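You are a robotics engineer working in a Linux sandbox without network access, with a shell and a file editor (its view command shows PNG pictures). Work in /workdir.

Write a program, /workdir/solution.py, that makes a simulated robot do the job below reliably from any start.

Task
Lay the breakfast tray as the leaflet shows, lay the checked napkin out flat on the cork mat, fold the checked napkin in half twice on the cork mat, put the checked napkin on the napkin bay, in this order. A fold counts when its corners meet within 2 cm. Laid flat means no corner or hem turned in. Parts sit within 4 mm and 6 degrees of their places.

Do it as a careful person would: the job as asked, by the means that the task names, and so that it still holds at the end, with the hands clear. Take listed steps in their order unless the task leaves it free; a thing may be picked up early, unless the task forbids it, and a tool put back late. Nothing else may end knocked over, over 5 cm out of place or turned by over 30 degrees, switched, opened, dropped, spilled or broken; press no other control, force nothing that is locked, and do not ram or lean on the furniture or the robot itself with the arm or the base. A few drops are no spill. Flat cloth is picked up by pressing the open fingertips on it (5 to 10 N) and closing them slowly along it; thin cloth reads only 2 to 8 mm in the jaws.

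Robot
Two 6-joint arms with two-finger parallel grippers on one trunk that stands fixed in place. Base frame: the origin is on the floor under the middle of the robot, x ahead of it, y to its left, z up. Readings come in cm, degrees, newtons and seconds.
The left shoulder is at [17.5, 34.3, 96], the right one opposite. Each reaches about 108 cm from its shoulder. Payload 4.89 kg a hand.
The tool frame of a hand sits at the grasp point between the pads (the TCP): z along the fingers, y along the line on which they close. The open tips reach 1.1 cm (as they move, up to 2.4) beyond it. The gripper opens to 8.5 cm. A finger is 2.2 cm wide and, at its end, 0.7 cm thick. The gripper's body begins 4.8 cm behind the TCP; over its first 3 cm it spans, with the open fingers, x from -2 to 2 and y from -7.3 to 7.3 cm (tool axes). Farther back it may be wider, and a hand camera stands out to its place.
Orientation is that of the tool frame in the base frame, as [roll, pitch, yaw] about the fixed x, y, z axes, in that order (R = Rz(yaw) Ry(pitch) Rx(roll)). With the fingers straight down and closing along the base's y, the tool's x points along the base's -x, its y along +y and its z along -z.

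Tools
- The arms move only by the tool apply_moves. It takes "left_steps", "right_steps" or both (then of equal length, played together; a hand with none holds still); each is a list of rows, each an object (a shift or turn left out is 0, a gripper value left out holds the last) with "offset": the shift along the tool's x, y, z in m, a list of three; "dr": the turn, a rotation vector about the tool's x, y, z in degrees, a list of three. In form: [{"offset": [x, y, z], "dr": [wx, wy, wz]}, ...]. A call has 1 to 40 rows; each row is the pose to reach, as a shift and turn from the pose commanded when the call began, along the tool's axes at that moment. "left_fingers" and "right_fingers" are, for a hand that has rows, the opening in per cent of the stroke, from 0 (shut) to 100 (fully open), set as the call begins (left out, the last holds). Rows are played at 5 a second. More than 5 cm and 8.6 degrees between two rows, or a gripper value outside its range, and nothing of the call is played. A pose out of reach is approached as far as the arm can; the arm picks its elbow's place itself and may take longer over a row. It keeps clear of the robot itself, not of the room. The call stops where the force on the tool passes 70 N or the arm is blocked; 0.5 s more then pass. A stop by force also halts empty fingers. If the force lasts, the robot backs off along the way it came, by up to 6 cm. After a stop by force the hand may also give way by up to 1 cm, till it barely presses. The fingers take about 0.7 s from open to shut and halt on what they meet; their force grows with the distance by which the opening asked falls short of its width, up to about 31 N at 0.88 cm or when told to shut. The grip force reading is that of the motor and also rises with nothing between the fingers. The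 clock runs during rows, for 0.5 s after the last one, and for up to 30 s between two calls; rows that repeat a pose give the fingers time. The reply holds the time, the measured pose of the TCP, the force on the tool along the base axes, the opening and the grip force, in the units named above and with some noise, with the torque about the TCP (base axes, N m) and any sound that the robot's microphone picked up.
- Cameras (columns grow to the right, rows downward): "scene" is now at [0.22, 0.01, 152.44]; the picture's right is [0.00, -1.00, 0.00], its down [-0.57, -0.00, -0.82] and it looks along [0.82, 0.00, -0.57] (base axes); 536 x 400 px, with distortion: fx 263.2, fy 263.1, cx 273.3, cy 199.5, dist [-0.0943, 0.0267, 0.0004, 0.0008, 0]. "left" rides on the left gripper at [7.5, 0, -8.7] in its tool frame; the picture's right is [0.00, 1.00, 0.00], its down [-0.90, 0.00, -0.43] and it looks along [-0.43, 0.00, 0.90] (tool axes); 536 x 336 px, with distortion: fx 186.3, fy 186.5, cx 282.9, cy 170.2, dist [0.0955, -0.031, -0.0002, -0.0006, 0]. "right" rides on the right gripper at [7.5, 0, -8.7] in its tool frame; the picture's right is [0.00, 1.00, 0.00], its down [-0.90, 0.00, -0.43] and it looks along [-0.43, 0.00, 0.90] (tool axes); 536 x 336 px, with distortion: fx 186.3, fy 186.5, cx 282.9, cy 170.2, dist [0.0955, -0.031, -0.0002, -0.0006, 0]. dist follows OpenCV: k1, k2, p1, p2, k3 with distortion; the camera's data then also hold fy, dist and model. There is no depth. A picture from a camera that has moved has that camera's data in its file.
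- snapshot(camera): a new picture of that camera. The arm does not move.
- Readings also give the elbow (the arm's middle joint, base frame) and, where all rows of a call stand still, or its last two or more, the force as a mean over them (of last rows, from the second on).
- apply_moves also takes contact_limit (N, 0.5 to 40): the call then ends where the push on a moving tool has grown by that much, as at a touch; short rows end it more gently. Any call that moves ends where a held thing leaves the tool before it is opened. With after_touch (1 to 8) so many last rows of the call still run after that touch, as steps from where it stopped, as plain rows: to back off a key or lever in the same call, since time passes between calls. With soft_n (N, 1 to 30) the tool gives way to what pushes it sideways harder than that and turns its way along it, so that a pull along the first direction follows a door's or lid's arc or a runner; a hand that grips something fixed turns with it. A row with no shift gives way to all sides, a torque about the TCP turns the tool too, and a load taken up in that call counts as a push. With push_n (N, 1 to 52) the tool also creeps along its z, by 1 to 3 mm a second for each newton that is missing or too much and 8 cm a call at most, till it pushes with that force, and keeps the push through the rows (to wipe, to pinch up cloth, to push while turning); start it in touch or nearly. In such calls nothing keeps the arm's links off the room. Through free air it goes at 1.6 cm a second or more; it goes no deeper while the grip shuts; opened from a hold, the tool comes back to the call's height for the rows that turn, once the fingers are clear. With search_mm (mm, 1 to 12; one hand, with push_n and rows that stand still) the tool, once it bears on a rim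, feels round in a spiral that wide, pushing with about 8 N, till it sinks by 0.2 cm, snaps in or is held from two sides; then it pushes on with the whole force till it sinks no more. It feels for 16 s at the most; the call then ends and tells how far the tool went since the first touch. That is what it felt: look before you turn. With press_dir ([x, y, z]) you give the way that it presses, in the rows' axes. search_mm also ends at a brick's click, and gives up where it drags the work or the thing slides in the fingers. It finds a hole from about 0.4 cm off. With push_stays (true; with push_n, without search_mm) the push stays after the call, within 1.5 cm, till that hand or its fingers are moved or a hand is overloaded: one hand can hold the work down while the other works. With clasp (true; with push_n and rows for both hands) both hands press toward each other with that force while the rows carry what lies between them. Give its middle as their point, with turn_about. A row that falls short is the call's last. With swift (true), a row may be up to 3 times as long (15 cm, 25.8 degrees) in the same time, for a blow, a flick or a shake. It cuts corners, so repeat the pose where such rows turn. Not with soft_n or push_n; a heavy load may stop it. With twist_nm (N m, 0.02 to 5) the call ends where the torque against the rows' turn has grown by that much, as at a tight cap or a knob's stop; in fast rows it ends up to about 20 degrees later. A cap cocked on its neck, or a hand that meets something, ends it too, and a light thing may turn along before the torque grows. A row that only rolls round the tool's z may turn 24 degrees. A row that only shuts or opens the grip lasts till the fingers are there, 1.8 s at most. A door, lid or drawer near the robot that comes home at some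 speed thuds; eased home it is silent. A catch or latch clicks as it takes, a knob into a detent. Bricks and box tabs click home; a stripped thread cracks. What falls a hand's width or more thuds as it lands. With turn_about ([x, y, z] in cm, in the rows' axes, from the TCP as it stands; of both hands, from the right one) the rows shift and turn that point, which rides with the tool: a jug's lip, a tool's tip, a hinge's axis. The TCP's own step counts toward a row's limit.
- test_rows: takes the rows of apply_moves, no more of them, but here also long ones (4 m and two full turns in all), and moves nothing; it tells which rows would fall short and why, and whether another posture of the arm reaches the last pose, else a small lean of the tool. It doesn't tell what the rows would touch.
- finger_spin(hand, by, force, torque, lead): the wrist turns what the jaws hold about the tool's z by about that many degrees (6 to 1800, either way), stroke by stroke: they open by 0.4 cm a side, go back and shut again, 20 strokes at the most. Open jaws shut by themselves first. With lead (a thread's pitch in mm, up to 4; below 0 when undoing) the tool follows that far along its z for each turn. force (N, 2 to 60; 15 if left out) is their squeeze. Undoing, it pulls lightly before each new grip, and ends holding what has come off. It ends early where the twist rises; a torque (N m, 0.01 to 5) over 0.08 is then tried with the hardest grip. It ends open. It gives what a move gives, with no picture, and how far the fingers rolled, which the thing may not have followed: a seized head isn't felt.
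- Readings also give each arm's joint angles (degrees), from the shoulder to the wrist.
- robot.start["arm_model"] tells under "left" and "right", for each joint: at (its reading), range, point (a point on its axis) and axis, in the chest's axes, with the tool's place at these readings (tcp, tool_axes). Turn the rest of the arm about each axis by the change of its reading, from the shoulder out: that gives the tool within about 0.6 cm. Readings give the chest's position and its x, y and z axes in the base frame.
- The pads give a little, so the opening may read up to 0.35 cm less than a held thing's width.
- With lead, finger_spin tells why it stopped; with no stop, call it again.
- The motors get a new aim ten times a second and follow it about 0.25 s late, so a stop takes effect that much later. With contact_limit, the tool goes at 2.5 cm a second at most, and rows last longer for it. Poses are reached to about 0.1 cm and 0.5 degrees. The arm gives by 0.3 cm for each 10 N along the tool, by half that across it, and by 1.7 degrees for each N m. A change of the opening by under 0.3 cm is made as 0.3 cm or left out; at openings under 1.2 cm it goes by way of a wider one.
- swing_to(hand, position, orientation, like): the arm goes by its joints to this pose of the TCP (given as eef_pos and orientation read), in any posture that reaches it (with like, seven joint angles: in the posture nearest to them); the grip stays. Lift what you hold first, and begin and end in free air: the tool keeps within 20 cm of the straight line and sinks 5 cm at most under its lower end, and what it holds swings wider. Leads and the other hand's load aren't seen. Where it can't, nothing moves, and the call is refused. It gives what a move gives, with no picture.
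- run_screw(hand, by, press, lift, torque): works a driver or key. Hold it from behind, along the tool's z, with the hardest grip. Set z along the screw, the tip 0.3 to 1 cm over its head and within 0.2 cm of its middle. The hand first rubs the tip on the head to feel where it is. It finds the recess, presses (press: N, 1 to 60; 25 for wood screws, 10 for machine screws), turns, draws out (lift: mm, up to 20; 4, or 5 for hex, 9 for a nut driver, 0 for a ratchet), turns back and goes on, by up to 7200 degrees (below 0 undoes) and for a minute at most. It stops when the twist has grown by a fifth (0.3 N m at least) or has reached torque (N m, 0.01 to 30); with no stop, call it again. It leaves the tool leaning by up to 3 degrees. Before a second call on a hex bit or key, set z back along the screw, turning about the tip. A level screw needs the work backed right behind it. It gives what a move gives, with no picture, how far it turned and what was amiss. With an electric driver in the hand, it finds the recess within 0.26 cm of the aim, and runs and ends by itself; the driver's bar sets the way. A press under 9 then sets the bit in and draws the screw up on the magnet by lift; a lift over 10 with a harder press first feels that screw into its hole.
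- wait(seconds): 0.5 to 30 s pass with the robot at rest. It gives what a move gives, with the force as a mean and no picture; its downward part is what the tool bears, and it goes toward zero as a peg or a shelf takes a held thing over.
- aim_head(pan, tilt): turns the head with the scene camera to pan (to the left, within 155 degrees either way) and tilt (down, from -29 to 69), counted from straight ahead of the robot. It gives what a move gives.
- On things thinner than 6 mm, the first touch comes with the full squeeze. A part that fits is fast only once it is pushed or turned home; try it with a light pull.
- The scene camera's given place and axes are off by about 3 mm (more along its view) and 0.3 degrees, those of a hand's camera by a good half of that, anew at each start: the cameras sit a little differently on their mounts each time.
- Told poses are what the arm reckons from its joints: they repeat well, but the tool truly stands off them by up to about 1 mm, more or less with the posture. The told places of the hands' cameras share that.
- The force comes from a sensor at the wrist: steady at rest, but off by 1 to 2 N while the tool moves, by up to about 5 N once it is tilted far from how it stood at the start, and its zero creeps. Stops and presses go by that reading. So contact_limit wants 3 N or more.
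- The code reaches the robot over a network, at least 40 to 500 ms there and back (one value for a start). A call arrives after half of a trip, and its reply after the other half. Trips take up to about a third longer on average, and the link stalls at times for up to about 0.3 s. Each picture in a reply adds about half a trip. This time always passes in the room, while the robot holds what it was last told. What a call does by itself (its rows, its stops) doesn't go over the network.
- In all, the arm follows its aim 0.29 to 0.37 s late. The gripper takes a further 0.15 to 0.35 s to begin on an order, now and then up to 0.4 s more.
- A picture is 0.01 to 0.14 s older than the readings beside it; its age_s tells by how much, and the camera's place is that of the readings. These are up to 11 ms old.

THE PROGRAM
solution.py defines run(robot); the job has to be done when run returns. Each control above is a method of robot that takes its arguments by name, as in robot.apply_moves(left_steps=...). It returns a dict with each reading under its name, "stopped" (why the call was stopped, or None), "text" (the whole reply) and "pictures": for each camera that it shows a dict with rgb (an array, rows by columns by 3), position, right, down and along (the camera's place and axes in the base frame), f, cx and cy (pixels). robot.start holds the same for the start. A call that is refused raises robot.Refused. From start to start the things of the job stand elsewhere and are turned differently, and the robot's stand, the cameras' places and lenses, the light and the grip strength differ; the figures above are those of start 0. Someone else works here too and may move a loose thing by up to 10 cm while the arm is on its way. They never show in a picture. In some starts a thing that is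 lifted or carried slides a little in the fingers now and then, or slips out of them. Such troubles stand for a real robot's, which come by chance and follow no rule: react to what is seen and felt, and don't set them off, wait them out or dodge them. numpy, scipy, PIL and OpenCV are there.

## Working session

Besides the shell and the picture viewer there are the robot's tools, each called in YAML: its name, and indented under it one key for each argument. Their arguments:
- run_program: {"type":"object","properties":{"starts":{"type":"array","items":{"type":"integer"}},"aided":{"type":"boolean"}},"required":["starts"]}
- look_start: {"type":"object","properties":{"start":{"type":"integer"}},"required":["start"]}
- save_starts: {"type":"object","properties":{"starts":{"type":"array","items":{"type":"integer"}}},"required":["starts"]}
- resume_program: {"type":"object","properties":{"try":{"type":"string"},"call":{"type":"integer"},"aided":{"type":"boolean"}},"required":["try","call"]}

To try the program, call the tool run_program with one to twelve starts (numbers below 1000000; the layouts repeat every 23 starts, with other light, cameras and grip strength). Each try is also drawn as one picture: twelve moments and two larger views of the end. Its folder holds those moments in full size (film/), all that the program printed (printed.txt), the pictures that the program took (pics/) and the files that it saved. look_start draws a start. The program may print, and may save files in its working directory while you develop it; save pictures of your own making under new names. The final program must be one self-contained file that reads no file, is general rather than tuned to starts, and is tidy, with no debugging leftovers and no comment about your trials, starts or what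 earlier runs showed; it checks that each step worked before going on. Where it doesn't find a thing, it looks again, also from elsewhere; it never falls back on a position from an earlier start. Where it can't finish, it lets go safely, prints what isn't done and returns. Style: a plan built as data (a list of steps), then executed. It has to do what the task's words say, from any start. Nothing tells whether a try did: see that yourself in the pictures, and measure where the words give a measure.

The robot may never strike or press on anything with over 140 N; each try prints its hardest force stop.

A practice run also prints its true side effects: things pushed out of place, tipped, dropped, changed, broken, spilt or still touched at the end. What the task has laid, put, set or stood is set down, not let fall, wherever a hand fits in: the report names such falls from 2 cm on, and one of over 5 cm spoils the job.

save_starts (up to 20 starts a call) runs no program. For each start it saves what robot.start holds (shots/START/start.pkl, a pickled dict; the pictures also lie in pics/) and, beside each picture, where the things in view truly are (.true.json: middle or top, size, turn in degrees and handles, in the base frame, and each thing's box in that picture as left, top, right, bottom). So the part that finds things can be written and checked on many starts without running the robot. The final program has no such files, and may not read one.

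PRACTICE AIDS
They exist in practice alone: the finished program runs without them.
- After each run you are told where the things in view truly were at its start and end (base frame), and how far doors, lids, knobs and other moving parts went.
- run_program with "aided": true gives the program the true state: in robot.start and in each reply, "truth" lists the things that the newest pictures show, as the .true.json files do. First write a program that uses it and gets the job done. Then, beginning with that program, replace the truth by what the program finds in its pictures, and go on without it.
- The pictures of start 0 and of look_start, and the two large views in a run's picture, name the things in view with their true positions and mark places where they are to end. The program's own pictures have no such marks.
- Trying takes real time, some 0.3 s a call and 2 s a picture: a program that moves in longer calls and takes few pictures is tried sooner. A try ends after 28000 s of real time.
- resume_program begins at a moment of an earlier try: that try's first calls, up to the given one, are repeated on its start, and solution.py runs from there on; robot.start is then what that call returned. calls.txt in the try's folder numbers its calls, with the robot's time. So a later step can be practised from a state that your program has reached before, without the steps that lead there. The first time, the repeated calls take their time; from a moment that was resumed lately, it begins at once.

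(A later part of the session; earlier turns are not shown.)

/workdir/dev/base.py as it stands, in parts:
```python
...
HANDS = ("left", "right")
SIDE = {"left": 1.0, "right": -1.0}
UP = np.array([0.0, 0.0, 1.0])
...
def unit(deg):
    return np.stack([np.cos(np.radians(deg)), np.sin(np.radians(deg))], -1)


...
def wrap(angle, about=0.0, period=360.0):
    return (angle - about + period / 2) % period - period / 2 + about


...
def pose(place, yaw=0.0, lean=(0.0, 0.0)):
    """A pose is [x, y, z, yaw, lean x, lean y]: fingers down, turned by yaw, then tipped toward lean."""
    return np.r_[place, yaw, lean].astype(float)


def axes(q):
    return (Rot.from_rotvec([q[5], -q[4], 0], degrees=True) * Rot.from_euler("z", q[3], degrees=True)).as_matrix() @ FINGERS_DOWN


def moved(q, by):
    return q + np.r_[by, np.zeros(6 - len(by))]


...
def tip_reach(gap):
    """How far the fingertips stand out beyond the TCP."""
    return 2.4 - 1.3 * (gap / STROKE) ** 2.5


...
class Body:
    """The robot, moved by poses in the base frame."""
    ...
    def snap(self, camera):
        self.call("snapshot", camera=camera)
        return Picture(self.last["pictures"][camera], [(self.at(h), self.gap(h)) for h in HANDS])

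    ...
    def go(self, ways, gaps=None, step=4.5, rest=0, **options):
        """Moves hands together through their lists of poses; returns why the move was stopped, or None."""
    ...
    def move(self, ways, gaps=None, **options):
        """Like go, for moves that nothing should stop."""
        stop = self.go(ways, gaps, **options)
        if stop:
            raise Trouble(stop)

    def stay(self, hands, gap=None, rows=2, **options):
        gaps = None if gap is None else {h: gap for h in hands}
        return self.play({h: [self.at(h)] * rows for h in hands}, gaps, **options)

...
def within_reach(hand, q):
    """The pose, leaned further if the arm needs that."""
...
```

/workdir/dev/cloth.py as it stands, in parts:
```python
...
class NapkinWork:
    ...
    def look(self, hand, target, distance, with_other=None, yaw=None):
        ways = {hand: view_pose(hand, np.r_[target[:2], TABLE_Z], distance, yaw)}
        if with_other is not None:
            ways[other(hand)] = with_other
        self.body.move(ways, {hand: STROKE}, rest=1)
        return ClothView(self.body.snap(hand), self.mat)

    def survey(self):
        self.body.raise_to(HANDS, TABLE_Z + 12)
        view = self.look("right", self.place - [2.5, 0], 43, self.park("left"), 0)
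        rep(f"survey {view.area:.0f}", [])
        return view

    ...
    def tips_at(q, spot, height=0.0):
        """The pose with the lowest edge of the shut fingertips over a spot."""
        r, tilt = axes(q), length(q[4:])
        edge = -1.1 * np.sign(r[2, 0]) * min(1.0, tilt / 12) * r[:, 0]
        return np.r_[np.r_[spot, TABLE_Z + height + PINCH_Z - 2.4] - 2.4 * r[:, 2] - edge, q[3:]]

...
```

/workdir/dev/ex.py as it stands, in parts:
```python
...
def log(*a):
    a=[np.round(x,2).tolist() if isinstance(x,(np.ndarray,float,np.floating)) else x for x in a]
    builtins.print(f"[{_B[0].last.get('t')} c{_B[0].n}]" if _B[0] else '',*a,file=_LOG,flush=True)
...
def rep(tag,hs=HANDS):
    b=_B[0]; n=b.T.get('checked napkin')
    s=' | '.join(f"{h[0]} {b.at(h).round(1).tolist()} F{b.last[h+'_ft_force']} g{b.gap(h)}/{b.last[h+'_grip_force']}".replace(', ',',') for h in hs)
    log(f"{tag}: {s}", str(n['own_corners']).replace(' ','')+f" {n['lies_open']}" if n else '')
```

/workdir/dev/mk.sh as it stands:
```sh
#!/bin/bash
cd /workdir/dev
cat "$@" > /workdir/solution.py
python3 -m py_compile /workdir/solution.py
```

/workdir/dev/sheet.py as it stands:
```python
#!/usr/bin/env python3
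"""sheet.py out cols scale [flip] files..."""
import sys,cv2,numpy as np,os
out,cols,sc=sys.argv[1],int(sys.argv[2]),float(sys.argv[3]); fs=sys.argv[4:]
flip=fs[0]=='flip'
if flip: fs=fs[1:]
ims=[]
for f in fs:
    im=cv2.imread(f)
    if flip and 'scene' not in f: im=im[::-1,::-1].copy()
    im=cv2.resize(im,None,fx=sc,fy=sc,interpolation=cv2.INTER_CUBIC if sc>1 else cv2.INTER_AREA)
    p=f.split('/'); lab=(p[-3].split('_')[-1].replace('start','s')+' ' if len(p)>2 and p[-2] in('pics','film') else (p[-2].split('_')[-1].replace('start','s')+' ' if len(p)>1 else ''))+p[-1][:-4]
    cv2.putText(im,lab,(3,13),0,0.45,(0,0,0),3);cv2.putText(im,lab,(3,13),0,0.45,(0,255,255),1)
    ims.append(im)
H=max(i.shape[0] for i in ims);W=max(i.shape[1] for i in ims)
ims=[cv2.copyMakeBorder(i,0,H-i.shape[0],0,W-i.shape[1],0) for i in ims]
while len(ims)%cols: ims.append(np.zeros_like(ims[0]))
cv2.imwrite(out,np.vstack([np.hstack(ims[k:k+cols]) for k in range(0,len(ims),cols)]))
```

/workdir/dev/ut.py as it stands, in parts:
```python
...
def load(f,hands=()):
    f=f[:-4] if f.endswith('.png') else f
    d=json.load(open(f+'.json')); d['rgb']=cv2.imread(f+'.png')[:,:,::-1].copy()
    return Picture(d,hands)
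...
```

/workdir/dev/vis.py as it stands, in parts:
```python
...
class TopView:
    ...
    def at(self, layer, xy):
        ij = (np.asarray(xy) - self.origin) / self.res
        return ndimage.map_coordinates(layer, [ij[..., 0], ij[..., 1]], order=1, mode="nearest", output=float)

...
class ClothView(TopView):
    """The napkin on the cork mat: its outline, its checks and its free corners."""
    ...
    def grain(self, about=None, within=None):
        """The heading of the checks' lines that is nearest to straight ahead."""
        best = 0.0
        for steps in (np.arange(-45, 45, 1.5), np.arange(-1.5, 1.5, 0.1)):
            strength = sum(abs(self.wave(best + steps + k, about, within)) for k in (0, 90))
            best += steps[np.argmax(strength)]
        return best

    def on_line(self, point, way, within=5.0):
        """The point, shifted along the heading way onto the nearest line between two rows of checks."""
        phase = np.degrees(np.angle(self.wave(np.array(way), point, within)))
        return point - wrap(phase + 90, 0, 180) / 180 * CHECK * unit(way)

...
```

```bash
cd /workdir; cut -c1-290 runs/015_start4/log.txt; python3 dev/sheet.py tmp/z.png 5 0.58 flip $(ls runs/015_start4/pics/*.png | grep -v scene | grep -v /000_| tail -15)
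```

```text
[35.8 c3] survey 967:  [[64.7,2.0,74.1],[64.8,-29.3,74.3],[95.4,-29.3,74.1],[95.3,0.0,74.5]] 0.97
[40.2 c5] line [79.97, -0.79] [80.25, -0.79]
[40.2 c6] line [79.51, -27.38] [80.17, -27.4]
[44.2 c8] pushed: l [80.3,-0.9,76.2,-91.3,0.1,-0.2] F[-0.3,0.5,4.5] g5.25/0.5 | r [80.2,-27.4,76.2,88.9,-0.1,0.1] F[-0.8,-0.6,6.8] g5.25/0.8 [[64.7,2.0,74.1],[64.8,-29.3,74.3],[95.4,-29.3,74.1],[95.3,0.0,74.5]] 0.97
[51.9 c10] pinched: l [80.3,-0.9,77.5,-91.2,0.0,-0.0] F[-0.5,0.0,-0.2] g0.2/8.7 | r [80.1,-27.4,77.7,88.9,-0.3,-0.1] F[0.1,-0.6,-0.1] g0.23/44.6 [[67.4,2.3,74.1],[67.3,-29.0,74.3],[92.5,-29.9,74.1],[93.7,0.2,74.7]] 0.83
[51.9 c12] held: l [80.3,-0.9,77.5,-91.2,0.0,-0.0] F[-0.5,0.0,-0.2] g0.2/8.7 | r [80.1,-27.4,77.7,88.9,-0.3,-0.1] F[0.1,-0.6,-0.1] g0.23/44.6 [[67.4,2.3,74.1],[67.4,-29.0,74.3],[92.5,-29.9,74.1],[93.7,0.2,74.7]] 0.83
[55.3 c15] hung: l [69.9,-0.7,93.7,-90.1,0.2,-0.1] F[-0.2,0.0,-0.3] g0.2/8.9 | r [70.0,-27.3,93.6,90.2,0.0,-0.1] F[0.3,-0.5,-0.3] g0.23/44.8 [[70.0,2.3,78.4],[70.2,-28.6,78.2],[71.1,-29.5,78.6],[70.9,0.2,77.5]] 0.08
[59.5 c18] laid: l [84.0,-0.7,77.4,-89.6,-0.1,-0.0] F[-0.2,-0.2,0.2] g0.2/9.1 | r [84.0,-27.2,77.5,90.2,0.1,-0.1] F[0.6,0.0,0.5] g0.23/44.9 [[71.2,2.2,75.2],[71.5,-29.1,74.3],[71.9,-29.9,74.1],[71.1,-0.4,74.4]] 0.44
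[64.0 c22] clear: l [84.0,-0.7,85.4,-89.6,0.0,-0.1] F[-0.4,0.4,-0.3] g3.99/0.0 | r [84.0,-27.3,85.5,89.7,0.1,-0.1] F[0.3,-0.7,0.1] g4.03/0.0 [[71.1,2.3,75.2],[71.6,-29.0,74.3],[72.0,-29.8,74.1],[71.1,-0.3,74.4]] 0.48
[69.1 c25] survey 467:  [[71.1,2.3,75.2],[71.6,-29.0,74.3],[72.0,-29.8,74.1],[71.1,-0.3,74.4]] 0.48
[72.7 c27] line [77.95, -13.43] [77.95, -13.45]
[83.6 c32] shut: l [65.3,8.3,109.4,-60.0,20.1,-34.5] F[-0.2,0.9,0.3] g3.99/0.0 | r [78.0,-13.4,76.6,0.3,0.5,0.1] F[1.5,0.0,6.6] g0.26/5.6 [[71.3,-1.7,75.0],[71.6,-24.9,74.3],[72.0,-26.2,74.1],[71.2,-4.0,74.4]] 0.36
[85.2 c35] held: l [65.3,8.3,109.4,-60.0,20.1,-34.5] F[0.0,0.9,0.3] g3.99/0.2 | r [78.0,-13.4,80.2,0.3,0.4,0.1] F[0.4,-0.7,0.0] g0.26/5.0 [[71.2,-2.5,75.0],[71.4,-23.8,74.3],[71.9,-25.1,74.1],[71.0,-4.8,74.4]] 0.33
[88.2 c38] hung: l [65.3,8.3,109.4,-60.0,20.1,-34.5] F[0.0,0.8,0.3] g3.99/0.0 | r [78.0,-22.0,92.7,-0.2,-0.3,-0.3] F[-0.2,0.2,0.1] g0.26/4.6 [[71.9,-19.2,78.3],[71.7,-22.6,78.5],[71.9,-22.2,77.1],[71.8,-20.3,79.4]] 0.07
[93.9 c42] laid: l [65.3,18.3,109.4,-60.0,20.2,-34.7] F[0.1,0.7,0.5] g3.99/0.0 | r [78.0,-8.0,77.6,-0.2,0.1,0.2] F[0.7,-0.6,1.4] g0.26/4.6 [[70.5,-17.5,74.1],[71.5,-19.6,75.5],[71.6,-20.8,74.5],[71.6,-18.0,74.4]] 0.22
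[98.4 c46] clear: l [65.3,18.3,109.4,-60.0,20.2,-34.7] F[0.4,0.8,0.8] g3.99/0.0 | r [78.0,-8.0,85.7,-0.2,0.1,0.2] F[0.5,0.0,-0.1] g5.05/0.0 [[70.5,-17.5,74.1],[71.4,-19.7,75.4],[71.6,-20.8,74.4],[71.6,-18.0,74.3]] 0.26
```

View /workdir/tmp/z.png

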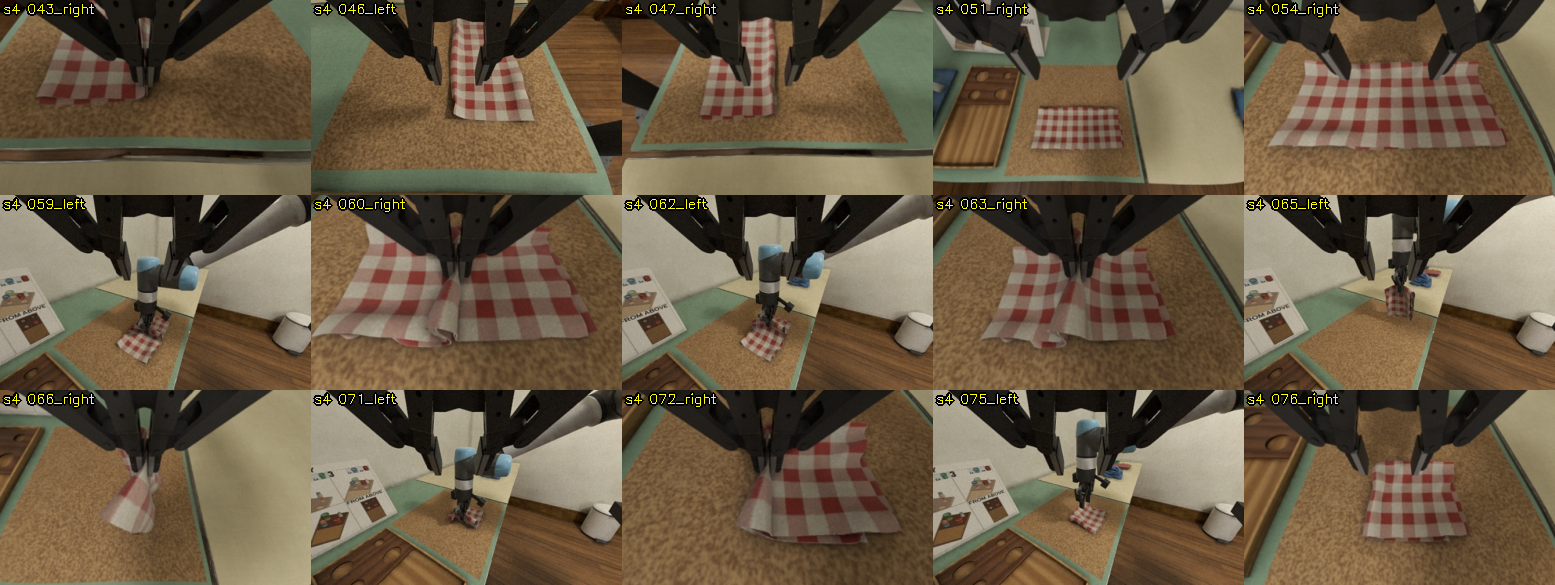

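```bash
cd /workdir/dev; python3 - <<'E'
import pickle
s=pickle.load(open('/workdir/shots/0/start.pkl','rb'))
m=s['arm_model']['right']
print([ (j['at'],j['range']) for j in (m['joints'] if 'joints' in m else m) ])
E
cat > e10.py <<'E'

def run(robot):
    b = Body(robot)
    b.snap('scene')
    M=np.array(b.T['napkin bay']['top'])[:2]+[8.4,-34.5]
    w=NapkinWork(b,M)
    def shots(tag,hs=HANDS):
        for h in hs: b.snap(h)
        rep(tag,hs)
    def along(ps): return {h:[p[h] for p in ps] for h in HANDS}
    def fold(mid,g,half,lean,gap,end,g1):
        def pair(c,g,z,half=half): return {h:w.tips_at(pose(np.zeros(3),g-90*SIDE[h],lean*unit(g-90*SIDE[h])),c+SIDE[h]*half*unit(g+90),z) for h in HANDS}
        b.move(pair(mid,g,12,max(half,12)),{h:8.5 for h in HANDS})
        b.move(pair(mid,g,6),rest=1)
        qs=pair(mid,g,0)
        for h in HANDS:
            spot=mid+SIDE[h]*half*unit(g+90)
            c=ClothView(b.snap(h),M,spot,12,0.07); s=c.on_line(spot,g,4); log('line',spot,s); qs[h]=w.tips_at(qs[h],s)
        b.move({h:[moved(q,3*UP),moved(q,(0.2-2.4+tip_reach(gap))*UP)] for h,q in qs.items()},{h:gap for h in HANDS},step=3,rest=1)
        b.stay(HANDS,rows=4,push_n=7); rep('pushed'); b.stay(HANDS,0,rows=5,push_n=7); shots('shut')
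        d=unit(g1)
        b.move(along([pair(mid,g,3),pair(mid,g,10),pair((mid+end-14*d)/2,(g+g1)/2,16),pair(end-14*d,g1,17)]),{h:0 for h in HANDS},step=3,rest=2); shots('hung')
        b.move(along([pair(end+s*d,g1,z) for s,z in [(-13,13),(-9,9),(-4,4),(0,0.8)]]),step=2,rest=1); shots('laid')
        b.stay(HANDS,4,rows=5)
        b.move(along([pair(end,g1,8),pair(end,g1,14,max(half,14))])); rep('clear')
    try:
        v=w.survey()
        g=v.grain(); mid=v.on_line(v.on_line(v.middle,g,12),g+90,12)
        fold(mid,g,13.3,0,5.2,M+[-4,-2]+5.5*unit(45),45)
        v=w.survey()
        g=wrap(v.grain(),-45,90); mid=v.on_line(v.middle,g,12); log('strip',g,mid)
        fold(mid,g,5.6,14,7.0,M+[-2,-2],0)
        v=w.survey(); w.look('right',v.middle,22,yaw=0)
    except Exception: print(traceback.format_exc()[-300:])
E
./mk.sh base.py vis.py ex.py cloth.py e10.py
```

```text
Traceback (most recent call last):
  File "<stdin>", line 4, in <module>
TypeError: string indices must be integers, not 'str'
```

resume_program:
  try: "009_start4"
  call: 16
  aided: true

```text
start 4: the program ran to its end; ended at 63 s after 20 calls; force stops 0; side effects: none; picture: runs/016_start4/film.png
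truly, at the start (base frame, cm): juice glass middle [98.1, 48.2, 78.2], turned 1.0 degrees; salt shaker middle [93.2, 41.6, 77.6], turned 1.0 degrees; marmalade pot middle [87.6, 48.2, 76.6], turned 1.0 degrees; egg cup middle [77.4, 48.4, 76.3], turned 1.0 degrees; marmalade pot lid middle [82.2, 42.2, 75.8], turned 1.0 degrees; boiled egg middle [70.7, 42.3, 77.5], turned 1.0 degrees; checked napkin middle [82.1, -15.5, 75.8], its own corners [[75.9, -15.2, 74.1], [84.4, -24.1, 74.2], [94.5, -18.2, 74.1], [78.9, -3.4, 74.1]], 26% lying open; cork mat top [85.0, -12.0, 74.0], turned -90.0 degrees; napkin bay top [76.6, 22.5, 74.6], turned -90.0 degrees
truly, at the end (base frame, cm): juice glass middle [98.1, 48.2, 78.2], turned 1.0 degrees; checked napkin middle [80.8, -13.5, 74.3], its own corners [[64.4, -7.4, 75.6], [86.2, -29.6, 74.3], [87.0, -29.0, 74.3], [65.9, -7.6, 75.0]], 48% lying open; cork mat top [85.0, -12.0, 74.0], turned -90.0 degrees; napkin bay top [76.6, 22.5, 74.6], turned -90.0 degrees; breakfast tray middle [85.0, 22.5, 74.9], turned -90.0 degrees
^^^^^^^^^^^^
  File "solution.py", line 657, in fold
    b.move(along([pair(end,g1,8),pair(end,g1,14,max(half,14))])); rep('clear')
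    ~~~~~~^^^^^^^^^^^^^^^^^^^^^^^^^^^^^^^^^^^^^^^^^^^^^^^^^^^^^^
  File "solution.py", line 197, in move
    raise Trouble(stop)
<run_path>.Trouble: the arm fell short
```

```bash
cd /workdir; cut -c1-290 runs/016_start4/log.txt; python3 dev/sheet.py tmp/z.png 4 0.7 flip $(ls runs/016_start4/pics/*.png | grep -v scene | grep -v /000_| tail -12)
```

```text
[35.8 c3] survey 966:  [[64.7,2.0,74.1],[64.8,-29.3,74.3],[95.4,-29.3,74.1],[95.3,0.0,74.5]] 0.97
[41.4 c6] line [79.98, -0.81] [80.25, -0.81]
[41.4 c7] line [79.52, -27.41] [80.14, -27.42]
[45.6 c9] pushed: l [80.3,-0.9,76.2,-91.0,0.1,0.1] F[-1.4,0.7,8.4] g5.25/1.7 | r [80.2,-27.4,76.1,89.0,0.0,0.2] F[-1.5,-0.2,8.0] g5.28/1.7 [[64.7,2.0,74.1],[64.8,-29.3,74.3],[95.4,-29.3,74.1],[95.3,0.0,74.5]] 0.97
[49.6 c12] shut: l [80.3,-1.0,76.6,-90.9,0.2,-0.1] F[-1.2,0.5,6.2] g0.2/44.3 | r [80.2,-27.4,76.6,88.9,0.1,-0.0] F[-0.7,-0.1,6.0] g0.2/45.0 [[67.4,2.2,74.1],[67.3,-29.2,74.3],[92.7,-29.9,74.1],[92.1,0.4,74.7]] 0.81
[54.1 c15] hung: l [65.6,-10.5,93.3,-45.2,-0.3,-0.1] F[0.4,-0.3,-0.2] g0.2/44.7 | r [84.4,-29.5,93.2,135.0,-0.2,0.1] F[-0.1,0.5,0.2] g0.2/44.9 [[62.9,-9.2,78.0],[85.5,-30.4,78.0],[86.1,-30.5,78.5],[66.0,-9.0,78.7]] 0.1
[58.1 c18] laid: l [75.5,-0.6,77.5,-44.7,0.1,-0.1] F[0.3,-0.4,0.1] g0.2/44.3 | r [94.3,-19.4,77.5,134.9,0.1,0.1] F[-0.8,-0.4,0.3] g0.2/44.8 [[64.6,-7.4,75.7],[86.2,-29.7,74.3],[87.1,-29.2,74.3],[66.0,-7.7,75.1]] 0.44
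[62.8 c20]    SHORT {'left': ([75.0, -0.2, 90.6, -45.0, 0.0, -0.0], [75.0, -0.2, 90.6, -45.1, -0.1, 0.2]), 'right': ([94.8, -20.0, 90.6, 135.0, -0.0, 0.0], [94.5, -19.8, 87.8, 135.4, 0.2, 0.1])} ['right hand out of reach, approached as far as the arm can: row 4 (row 4: joint 3 at its end (
```

View /workdir/tmp/z.png

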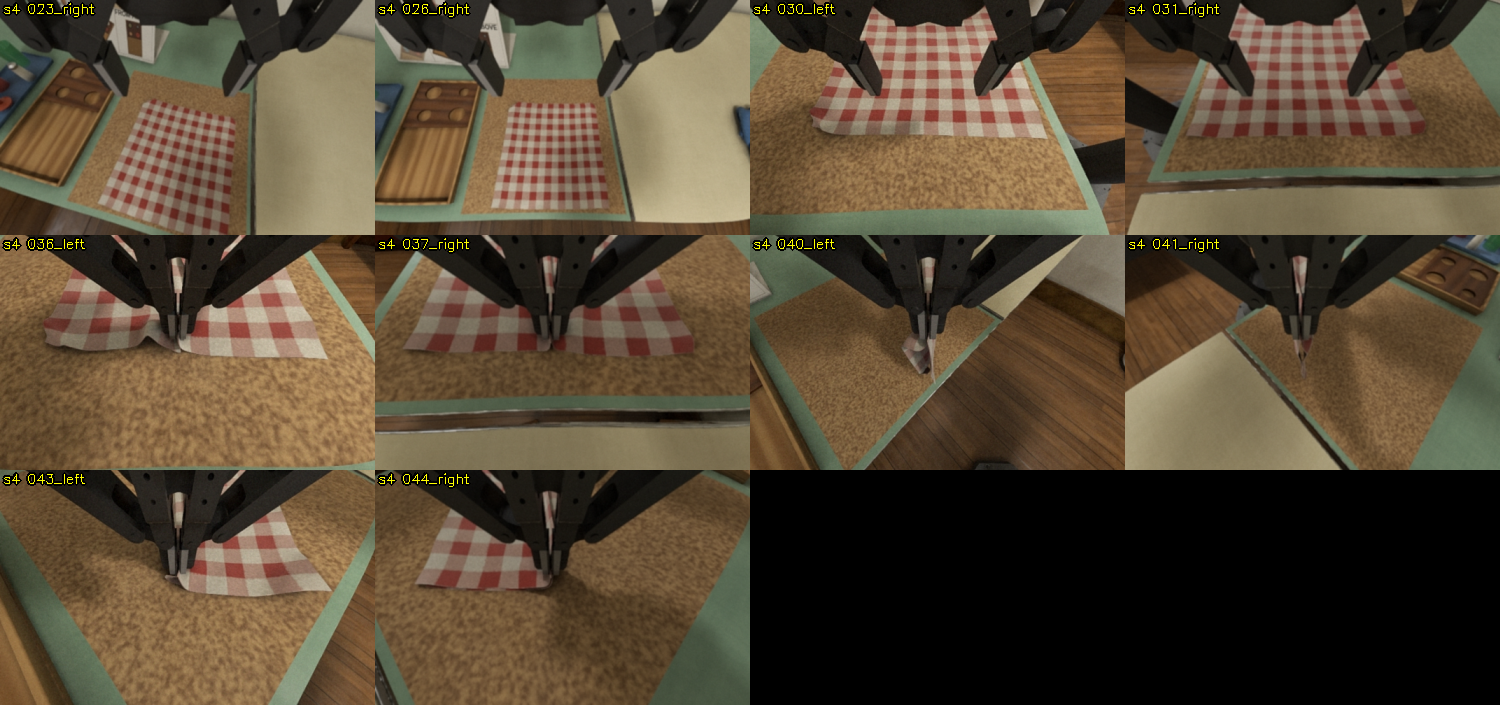

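```bash
cd /workdir/dev; python3 - <<'E'
s=open('e10.py').read()
s=s.replace("return {h:w.tips_at(pose(np.zeros(3),g-90*SIDE[h],lean*unit(g-90*SIDE[h])),c+SIDE[h]*half*unit(g+90),z) for h in HANDS}","return {h:within_reach(h,w.tips_at(pose(np.zeros(3),g-90*SIDE[h],lean*unit(g-90*SIDE[h])),c+SIDE[h]*half*unit(g+90),z)) for h in HANDS}")
s=s.replace("M+[-4,-2]+5.5*unit(45)","M+[-5.5,-2]+5.5*unit(45)")
open('e10.py','w').write(s)
import pickle
s=pickle.load(open('/workdir/shots/0/start.pkl','rb'))
print(str(s['arm_model']['right'])[:900])
E
./mk.sh base.py vis.py ex.py cloth.py e10.py
```

```text
{'at': [6.87, 5.28, 0.0, 103.17, 108.45, 90.02, 6.84], 'range': [[-170.0, 170.0], [-95.0, 112.0], [0.0, 0.0], [2.0, 164.0], [-66.0, 273.0], [-170.0, 170.0], [-175.0, 175.0]], 'point': [[6.0, -42.0, 0.0], [4.35, -28.3, 0.0], [4.35, -28.3, 0.0], [9.8, -40.84, 42.32], [46.72, -36.39, 29.91], [45.2, -23.78, 29.91], [55.13, -22.59, 19.91]], 'axis': [[0.0, 0.0, 1.0], [-0.1196, 0.9928, 0.0], [0.0, 0.0, 0.0], [-0.1196, 0.9928, 0.0], [0.1196, -0.9928, 0.0], [-0.9928, -0.1196, 0.0001], [-0.0001, -0.0004, -1.0]], 'slides': [False, False, False, False, False, False, False], 'tcp': [55.13, -22.59, 5.7], 'tool_axes': [[-1.0, -0.0005, 0.0001], [-0.0005, 1.0, -0.0004], [-0.0001, -0.0004, -1.0]]}
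```

resume_program:
  try: "009_start4"
  call: 16
  aided: true

```text
start 4: the program ran to its end; ended at 108 s after 43 calls; force stops 0; side effects: none; picture: runs/017_start4/film.png
truly, at the start (base frame, cm): juice glass middle [98.1, 48.2, 78.2], turned 1.0 degrees; salt shaker middle [93.2, 41.6, 77.6], turned 1.0 degrees; marmalade pot middle [87.6, 48.2, 76.6], turned 1.0 degrees; egg cup middle [77.4, 48.4, 76.3], turned 1.0 degrees; marmalade pot lid middle [82.2, 42.2, 75.8], turned 1.0 degrees; boiled egg middle [70.7, 42.3, 77.5], turned 1.0 degrees; checked napkin middle [82.1, -15.5, 75.8], its own corners [[75.9, -15.2, 74.1], [84.4, -24.1, 74.2], [94.5, -18.2, 74.1], [78.9, -3.4, 74.1]], 26% lying open; cork mat top [85.0, -12.0, 74.0], turned -90.0 degrees; napkin bay top [76.6, 22.5, 74.6], turned -90.0 degrees
truly, at the end (base frame, cm): juice glass middle [98.1, 48.2, 78.2], turned 1.0 degrees; marmalade pot middle [87.6, 48.2, 76.6], turned 1.0 degrees; egg cup middle [77.4, 48.4, 76.3], turned 1.0 degrees; marmalade pot lid middle [82.2, 42.2, 75.8], turned 1.0 degrees; boiled egg middle [70.7, 42.3, 77.5], turned 1.0 degrees; checked napkin middle [78.3, -13.0, 75.1], its own corners [[70.6, -20.8, 74.6], [79.7, -17.4, 74.1], [69.9, -18.9, 74.1], [71.2, -18.1, 74.4]], 24% lying open; cork mat top [85.0, -12.0, 74.0], turned -90.0 degrees; napkin bay top [76.6, 22.5, 74.6], turned -90.0 degrees; breakfast tray middle [85.0, 22.5, 74.9], turned -90.0 degrees; crockery tray middle [84.7, 45.5, 75.0], turned -89.0 degrees
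```

```bash
cd /workdir; tail -n +7 runs/017_start4/log.txt | cut -c1-290 ; python3 dev/sheet.py tmp/z.png 4 0.7 flip $(ls runs/017_start4/pics/*.png | grep -v scene | grep -v /000_| tail -11)
```

```text
[60.9 c18] laid: l [74.1,-0.7,77.6,-45.1,0.2,0.2] F[-0.3,-0.3,-0.1] g0.2/44.6 | r [92.8,-19.4,77.5,135.0,0.1,0.1] F[-0.4,-0.4,0.3] g0.23/8.1 [[63.4,-7.7,76.0],[85.0,-29.8,74.2],[85.8,-29.1,74.2],[64.5,-7.5,74.6]] 0.44
[65.6 c20] clear: l [73.5,-0.1,90.6,-44.6,0.1,-0.3] F[-0.3,0.3,-0.5] g3.99/0.0 | r [93.4,-20.0,90.6,135.1,3.8,1.0] F[0.3,-1.0,0.1] g4.03/0.0 [[63.2,-7.8,75.9],[85.0,-29.7,74.2],[85.8,-29.0,74.2],[64.3,-7.6,74.5]] 0.46
[70.5 c22] survey 456:  [[63.2,-7.8,75.9],[85.0,-29.7,74.2],[85.8,-29.0,74.2],[64.3,-7.6,74.5]] 0.46
[70.5 c22] strip -45.3 [78.86, -13.86]
[77.1 c25] line [82.84, -9.92] [82.82, -9.9]
[77.1 c26] line [74.88, -17.8] [74.92, -17.84]
[81.2 c28] pushed: l [82.2,-10.0,76.4,-135.2,-3.4,-13.9] F[-1.8,0.6,6.4] g7.1/1.9 | r [75.4,-17.4,76.0,44.4,10.1,9.8] F[-0.4,-1.4,7.1] g7.1/2.2 [[63.4,-7.9,76.0],[85.0,-29.7,74.2],[85.8,-29.0,74.2],[64.4,-7.6,74.6]] 0.47
[87.9 c31] shut: l [82.3,-10.1,76.9,-135.2,-3.1,-14.2] F[-1.8,-1.1,7.3] g0.49/7.7 | r [75.3,-17.5,76.8,44.3,10.2,9.9] F[2.0,1.8,6.8] g0.33/7.7 [[66.0,-11.4,75.5],[82.8,-27.9,74.2],[83.7,-27.4,74.2],[67.0,-10.0,74.6]] 0.37
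[92.3 c34] hung: l [69.0,-8.8,93.4,-90.2,-0.3,-13.8] F[0.0,0.0,0.1] g0.4/4.5 | r [69.0,-19.2,93.4,89.9,-0.2,14.0] F[1.1,-0.2,0.1] g0.33/7.1 [[67.5,-20.0,78.4],[69.8,-21.2,78.0],[68.8,-18.9,76.5],[68.4,-17.7,78.4]] 0.07
[96.3 c37] laid: l [83.0,-8.8,77.7,-89.9,0.1,-14.2] F[-0.7,0.1,1.2] g0.4/4.4 | r [83.0,-19.1,77.7,90.0,0.0,14.0] F[0.7,-0.5,0.9] g0.33/7.2 [[71.0,-20.4,74.6],[79.7,-17.5,74.0],[70.1,-18.7,74.1],[71.6,-17.8,74.7]] 0.2
[101.1 c39] clear: l [83.0,-0.5,90.8,-89.8,-0.1,-13.9] F[-0.2,0.6,-0.2] g3.99/0.1 | r [83.1,-27.5,90.9,90.1,0.1,14.0] F[0.6,-0.6,0.5] g3.99/0.0 [[70.6,-20.8,74.6],[79.7,-17.4,74.1],[69.9,-18.9,74.1],[71.2,-18.1,74.4]] 0.24
[104.8 c41] survey 244:  [[70.6,-20.8,74.6],[79.7,-17.4,74.1],[69.9,-18.9,74.1],[71.2,-18.1,74.4]] 0.24
```

View /workdir/tmp/z.png

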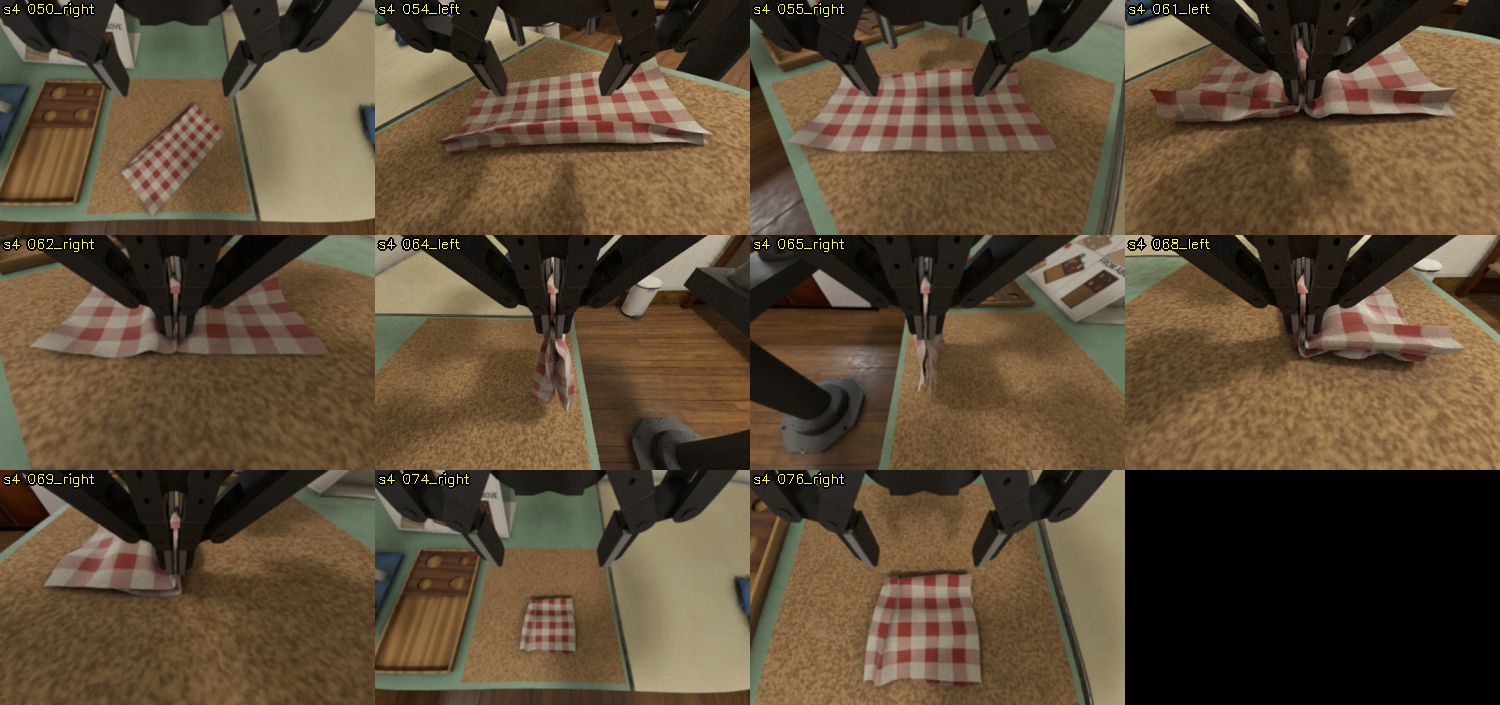

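```bash
cd /workdir
cd dev; cat > e11.py <<'E'

def run(robot):
    b = Body(robot)
    b.snap('scene')
    M=np.array(b.T['napkin bay']['top'])[:2]+[8.4,-34.5]
    w=NapkinWork(b,M)
    def shots(tag,hs=HANDS):
        for h in hs: b.snap(h)
        rep(tag,hs)
    def along(ps): return {h:[p[h] for p in ps] for h in HANDS}
    def tipped(h,tip,yaw,lean):
        q=pose(np.zeros(3),yaw,lean); q[:3]=tip-2.4*axes(q)[:,2]; return q
    try:
        v=w.survey()
        g=v.grain(); mid=v.on_line(v.on_line(v.middle,g,12),g+90,12)
        c=mid-(15.6-3.4)*unit(g); half=13.5
        def pair(c,g,z,lean=0): return {h:tipped(h,np.r_[c+SIDE[h]*half*unit(g+90),74.2+z],g-90*SIDE[h],lean*unit(g)) for h in HANDS}
        b.move(along([pair(c,g,6),pair(c,g,0.2)]),{h:4.2 for h in HANDS},step=3,rest=1)
        b.stay(HANDS,rows=4,push_n=7); shots('pushed'); b.stay(HANDS,0,rows=5,push_n=7); log(b.last['text'][:400]); shots('shut')
        y=M[1]; X=M[0]+11; L=26
        b.move(along([pair(c,g,3),pair(np.array([M[0]-8,y]),0,24,15),pair(np.array([X,y]),0,29,40)]),step=4,rest=2); shots('hung')
        path=[pair(np.array([X-29.5*np.sin(a),y]),0,(L+0.7)*np.cos(a)+0.3,40*(1-a/1.57)) for a in np.radians([3,12,24,36,50,65,80,90])]
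        b.move(along(path),step=2.5,rest=1); shots('laid')
        b.stay(HANDS,rows=4,push_n=5); b.stay(HANDS,5,rows=6,push_n=5); shots('spread')
        b.move({h:moved(b.at(h),6*UP) for h in HANDS}); shots('clear')
        v=w.survey()
        # drag to the edge and take by the faces
        g=v.grain(); mid=v.on_line(v.on_line(v.middle,g,12),g+90,12); half=12.5
        c=mid-(15.6-5.5)*unit(g); edge=M[0]-23.5; c1=np.array([edge-2.6+5.5,mid[1]])
        b.move(along([pair(c,g,6),pair(c,g,0.2)]),{h:0 for h in HANDS},step=3,rest=1)
        b.stay(HANDS,rows=4,push_n=4)
        z=b.at('left')[2]-76.6
        b.go(pair(c1,0,z),step=1,push_n=4,rest=1); shots('dragged')
        b.move(along([pair(c1,0,6),pair(c1-[8,0],0,10,45),pair(c1-[13,0],0,4,88),pair(c1-[10,0],0,0,88)]),{h:7 for h in HANDS},rest=1); shots('front')
        b.move(pair(np.array([edge-0.4,mid[1]]),0,0,88),step=1.5,rest=1); shots('at')
        b.stay(HANDS,0,rows=6); shots('shut')
        b.move(pair(np.array([edge,mid[1]]),0,6,70)); shots('up')
    except Exception: print(traceback.format_exc()[-300:])
E
./mk.sh base.py vis.py ex.py cloth.py e11.py
```

```text
(no output)
```

resume_program:
  try: "009_start4"
  call: 16
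  aided: true

```text
start 4: the program ran to its end; ended at 83 s after 32 calls; force stops 0; side effects: none; picture: runs/018_start4/film.png
truly, at the start (base frame, cm): juice glass middle [98.1, 48.2, 78.2], turned 1.0 degrees; salt shaker middle [93.2, 41.6, 77.6], turned 1.0 degrees; marmalade pot middle [87.6, 48.2, 76.6], turned 1.0 degrees; egg cup middle [77.4, 48.4, 76.3], turned 1.0 degrees; marmalade pot lid middle [82.2, 42.2, 75.8], turned 1.0 degrees; boiled egg middle [70.7, 42.3, 77.5], turned 1.0 degrees; checked napkin middle [82.1, -15.5, 75.8], its own corners [[75.9, -15.2, 74.1], [84.4, -24.1, 74.2], [94.5, -18.2, 74.1], [78.9, -3.4, 74.1]], 26% lying open; cork mat top [85.0, -12.0, 74.0], turned -90.0 degrees; napkin bay top [76.6, 22.5, 74.6], turned -90.0 degrees
truly, at the end (base frame, cm): juice glass middle [98.1, 48.2, 78.2], turned 1.0 degrees; salt shaker middle [93.2, 41.6, 77.6], turned 1.0 degrees; marmalade pot middle [87.6, 48.2, 76.6], turned 1.0 degrees; egg cup middle [77.4, 48.4, 76.3], turned 1.0 degrees; marmalade pot lid middle [82.2, 42.2, 75.8], turned 1.0 degrees; boiled egg middle [70.7, 42.3, 77.5], turned 1.0 degrees; checked napkin middle [72.6, -10.8, 74.1], its own corners [[63.7, 5.0, 74.3], [61.2, -26.0, 74.2], [87.0, -25.8, 74.1], [85.7, 4.3, 74.7]], 76% lying open; cork mat top [85.0, -12.0, 74.0], turned -90.0 degrees; napkin bay top [76.6, 22.5, 74.6], turned -90.0 degrees; breakfast tray middle [85.0, 22.5, 74.9], turned -90.0 degrees
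(c1-[10,0],0,0,88)]),{h:7 for h in HANDS},rest=1); shots('front')
    ~~~~~~^^^^^^^^^^^^^^^^^^^^^^^^^^^^^^^^^^^^^^^^^^^^^^^^^^^^^^^^^^^^^^^^^^^^^^^^^^^^^^^^^^^^^^^^^^^^^^^^^^^^^^^^^^^^^^^^^^^^^^^^
  File "solution.py", line 197, in move
    raise Trouble(stop)
<run_path>.Trouble: the arm fell short
```

```bash
cd /workdir; cut -c1-290 runs/018_start4/log.txt ; python3 dev/sheet.py tmp/z.png 5 0.58 flip $(ls runs/018_start4/pics/*.png | grep -v scene | grep -v /000_| tail -20)
```

```text
[35.9 c3] survey 966:  [[64.7,2.0,74.1],[64.8,-29.3,74.3],[95.4,-29.3,74.1],[95.3,0.0,74.5]] 0.97
[42.3 c7] pushed: l [67.9,-0.5,76.4,-91.1,0.1,-0.2] F[-2.5,1.3,11.6] g4.19/1.7 | r [67.3,-27.2,76.3,88.7,0.1,0.1] F[-1.5,-0.4,8.6] g4.29/1.6 [[64.7,2.0,74.1],[64.8,-29.3,74.0],[95.4,-29.3,74.1],[95.3,0.0,74.5]] 0.97
[49.5 c8] t: 49.5
left_eef_pos: [67.87, -0.51, 76.56]
left_orientation: [179.6, 0.4, 88.9]
left_ft_force: [0.1, -1.3, 5.4]
left_mean force: [-0.67, -0.32, 6.56]
left_moment: [0.03, -0.04, 0.01]
left_finger_gap: 0.79
left_grip_force: 39.8
left_joint angles: [24.1, 49.0, 0.0, 77.4, 126.9, 89.8, -67.0]
left_elbow: [35.02, 28.19, 123.9]
right_eef_pos: [67.36, -27.2, 76.53]
right_orientation: [-180.0, 0.2, -91.3
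[49.5 c10] shut: l [67.9,-0.5,76.6,-91.1,0.4,-0.4] F[0.1,-1.3,5.4] g0.79/39.8 | r [67.4,-27.2,76.5,88.7,0.0,0.2] F[0.1,-0.9,8.9] g0.2/9.4 [[66.5,2.0,74.1],[65.8,-29.2,74.1],[94.1,-29.3,74.1],[93.9,0.4,74.7]] 0.91
[53.7 c13] hung: l [94.5,1.4,104.6,-90.0,39.7,0.6] F[0.2,-0.1,0.5] g0.79/40.2 | r [94.4,-25.5,104.6,90.0,39.9,0.1] F[0.9,-0.1,-0.6] g0.2/9.4 [[96.0,3.9,101.4],[96.0,-27.5,101.2],[98.7,-26.7,75.9],[95.9,2.9,77.1]] 0.12
[59.3 c16] laid: l [66.5,1.4,76.8,-90.1,0.2,-0.6] F[0.0,0.3,0.1] g0.79/40.6 | r [66.5,-25.6,76.9,90.1,0.0,0.0] F[-0.3,-0.6,1.1] g0.2/9.0 [[65.2,3.9,74.2],[64.9,-27.3,74.1],[89.0,-26.2,74.1],[87.2,3.5,74.7]] 0.75
[64.3 c20] spread: l [66.6,1.4,76.3,-90.1,-0.0,-0.4] F[-1.2,0.7,4.6] g5.08/1.5 | r [66.6,-25.6,76.2,90.1,0.4,-0.2] F[-0.3,-0.2,4.4] g5.05/0.5 [[63.0,3.7,74.2],[64.8,-27.6,74.1],[89.5,-24.4,74.1],[85.3,5.1,74.6]] 0.75
[66.1 c23] clear: l [66.5,1.4,82.1,-90.1,0.2,-0.5] F[-0.2,0.1,-0.3] g5.05/0.0 | r [66.6,-25.6,82.1,90.1,0.2,-0.1] F[-0.3,-0.5,0.0] g5.02/0.0 [[62.9,3.5,74.3],[64.8,-27.5,74.1],[89.5,-24.4,74.1],[85.3,5.1,74.6]] 0.75
[71.3 c26] survey 740:  [[62.9,3.5,74.3],[64.8,-27.5,74.1],[89.5,-24.4,74.1],[85.3,5.1,74.6]] 0.75
[79.4 c31] dragged: l [64.4,1.6,76.6,-90.1,0.0,-0.0] F[-1.0,-0.6,3.5] g0.0/36.2 | r [64.4,-23.3,76.6,90.0,0.1,-0.1] F[1.6,-0.5,4.3] g0.0/35.2 [[63.8,5.0,74.3],[61.0,-25.8,74.6],[87.1,-25.7,74.1],[85.7,4.3,74.7]] 0.77
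[83.2 c32]    SHORT {'left': ([52.0, 1.7, 74.3, -90.0, 88.0, 0.0], [50.8, 1.8, 80.6, -89.6, 73.8, 0.2]), 'right': ([52.0, -23.3, 74.3, 90.0, 88.0, 0.0], [51.2, -23.4, 81.3, 90.0, 70.7, 0.2])} ['right hand out of reach, approached as far as the arm can: row 12 (row 12: joint 4 at its end (1
```

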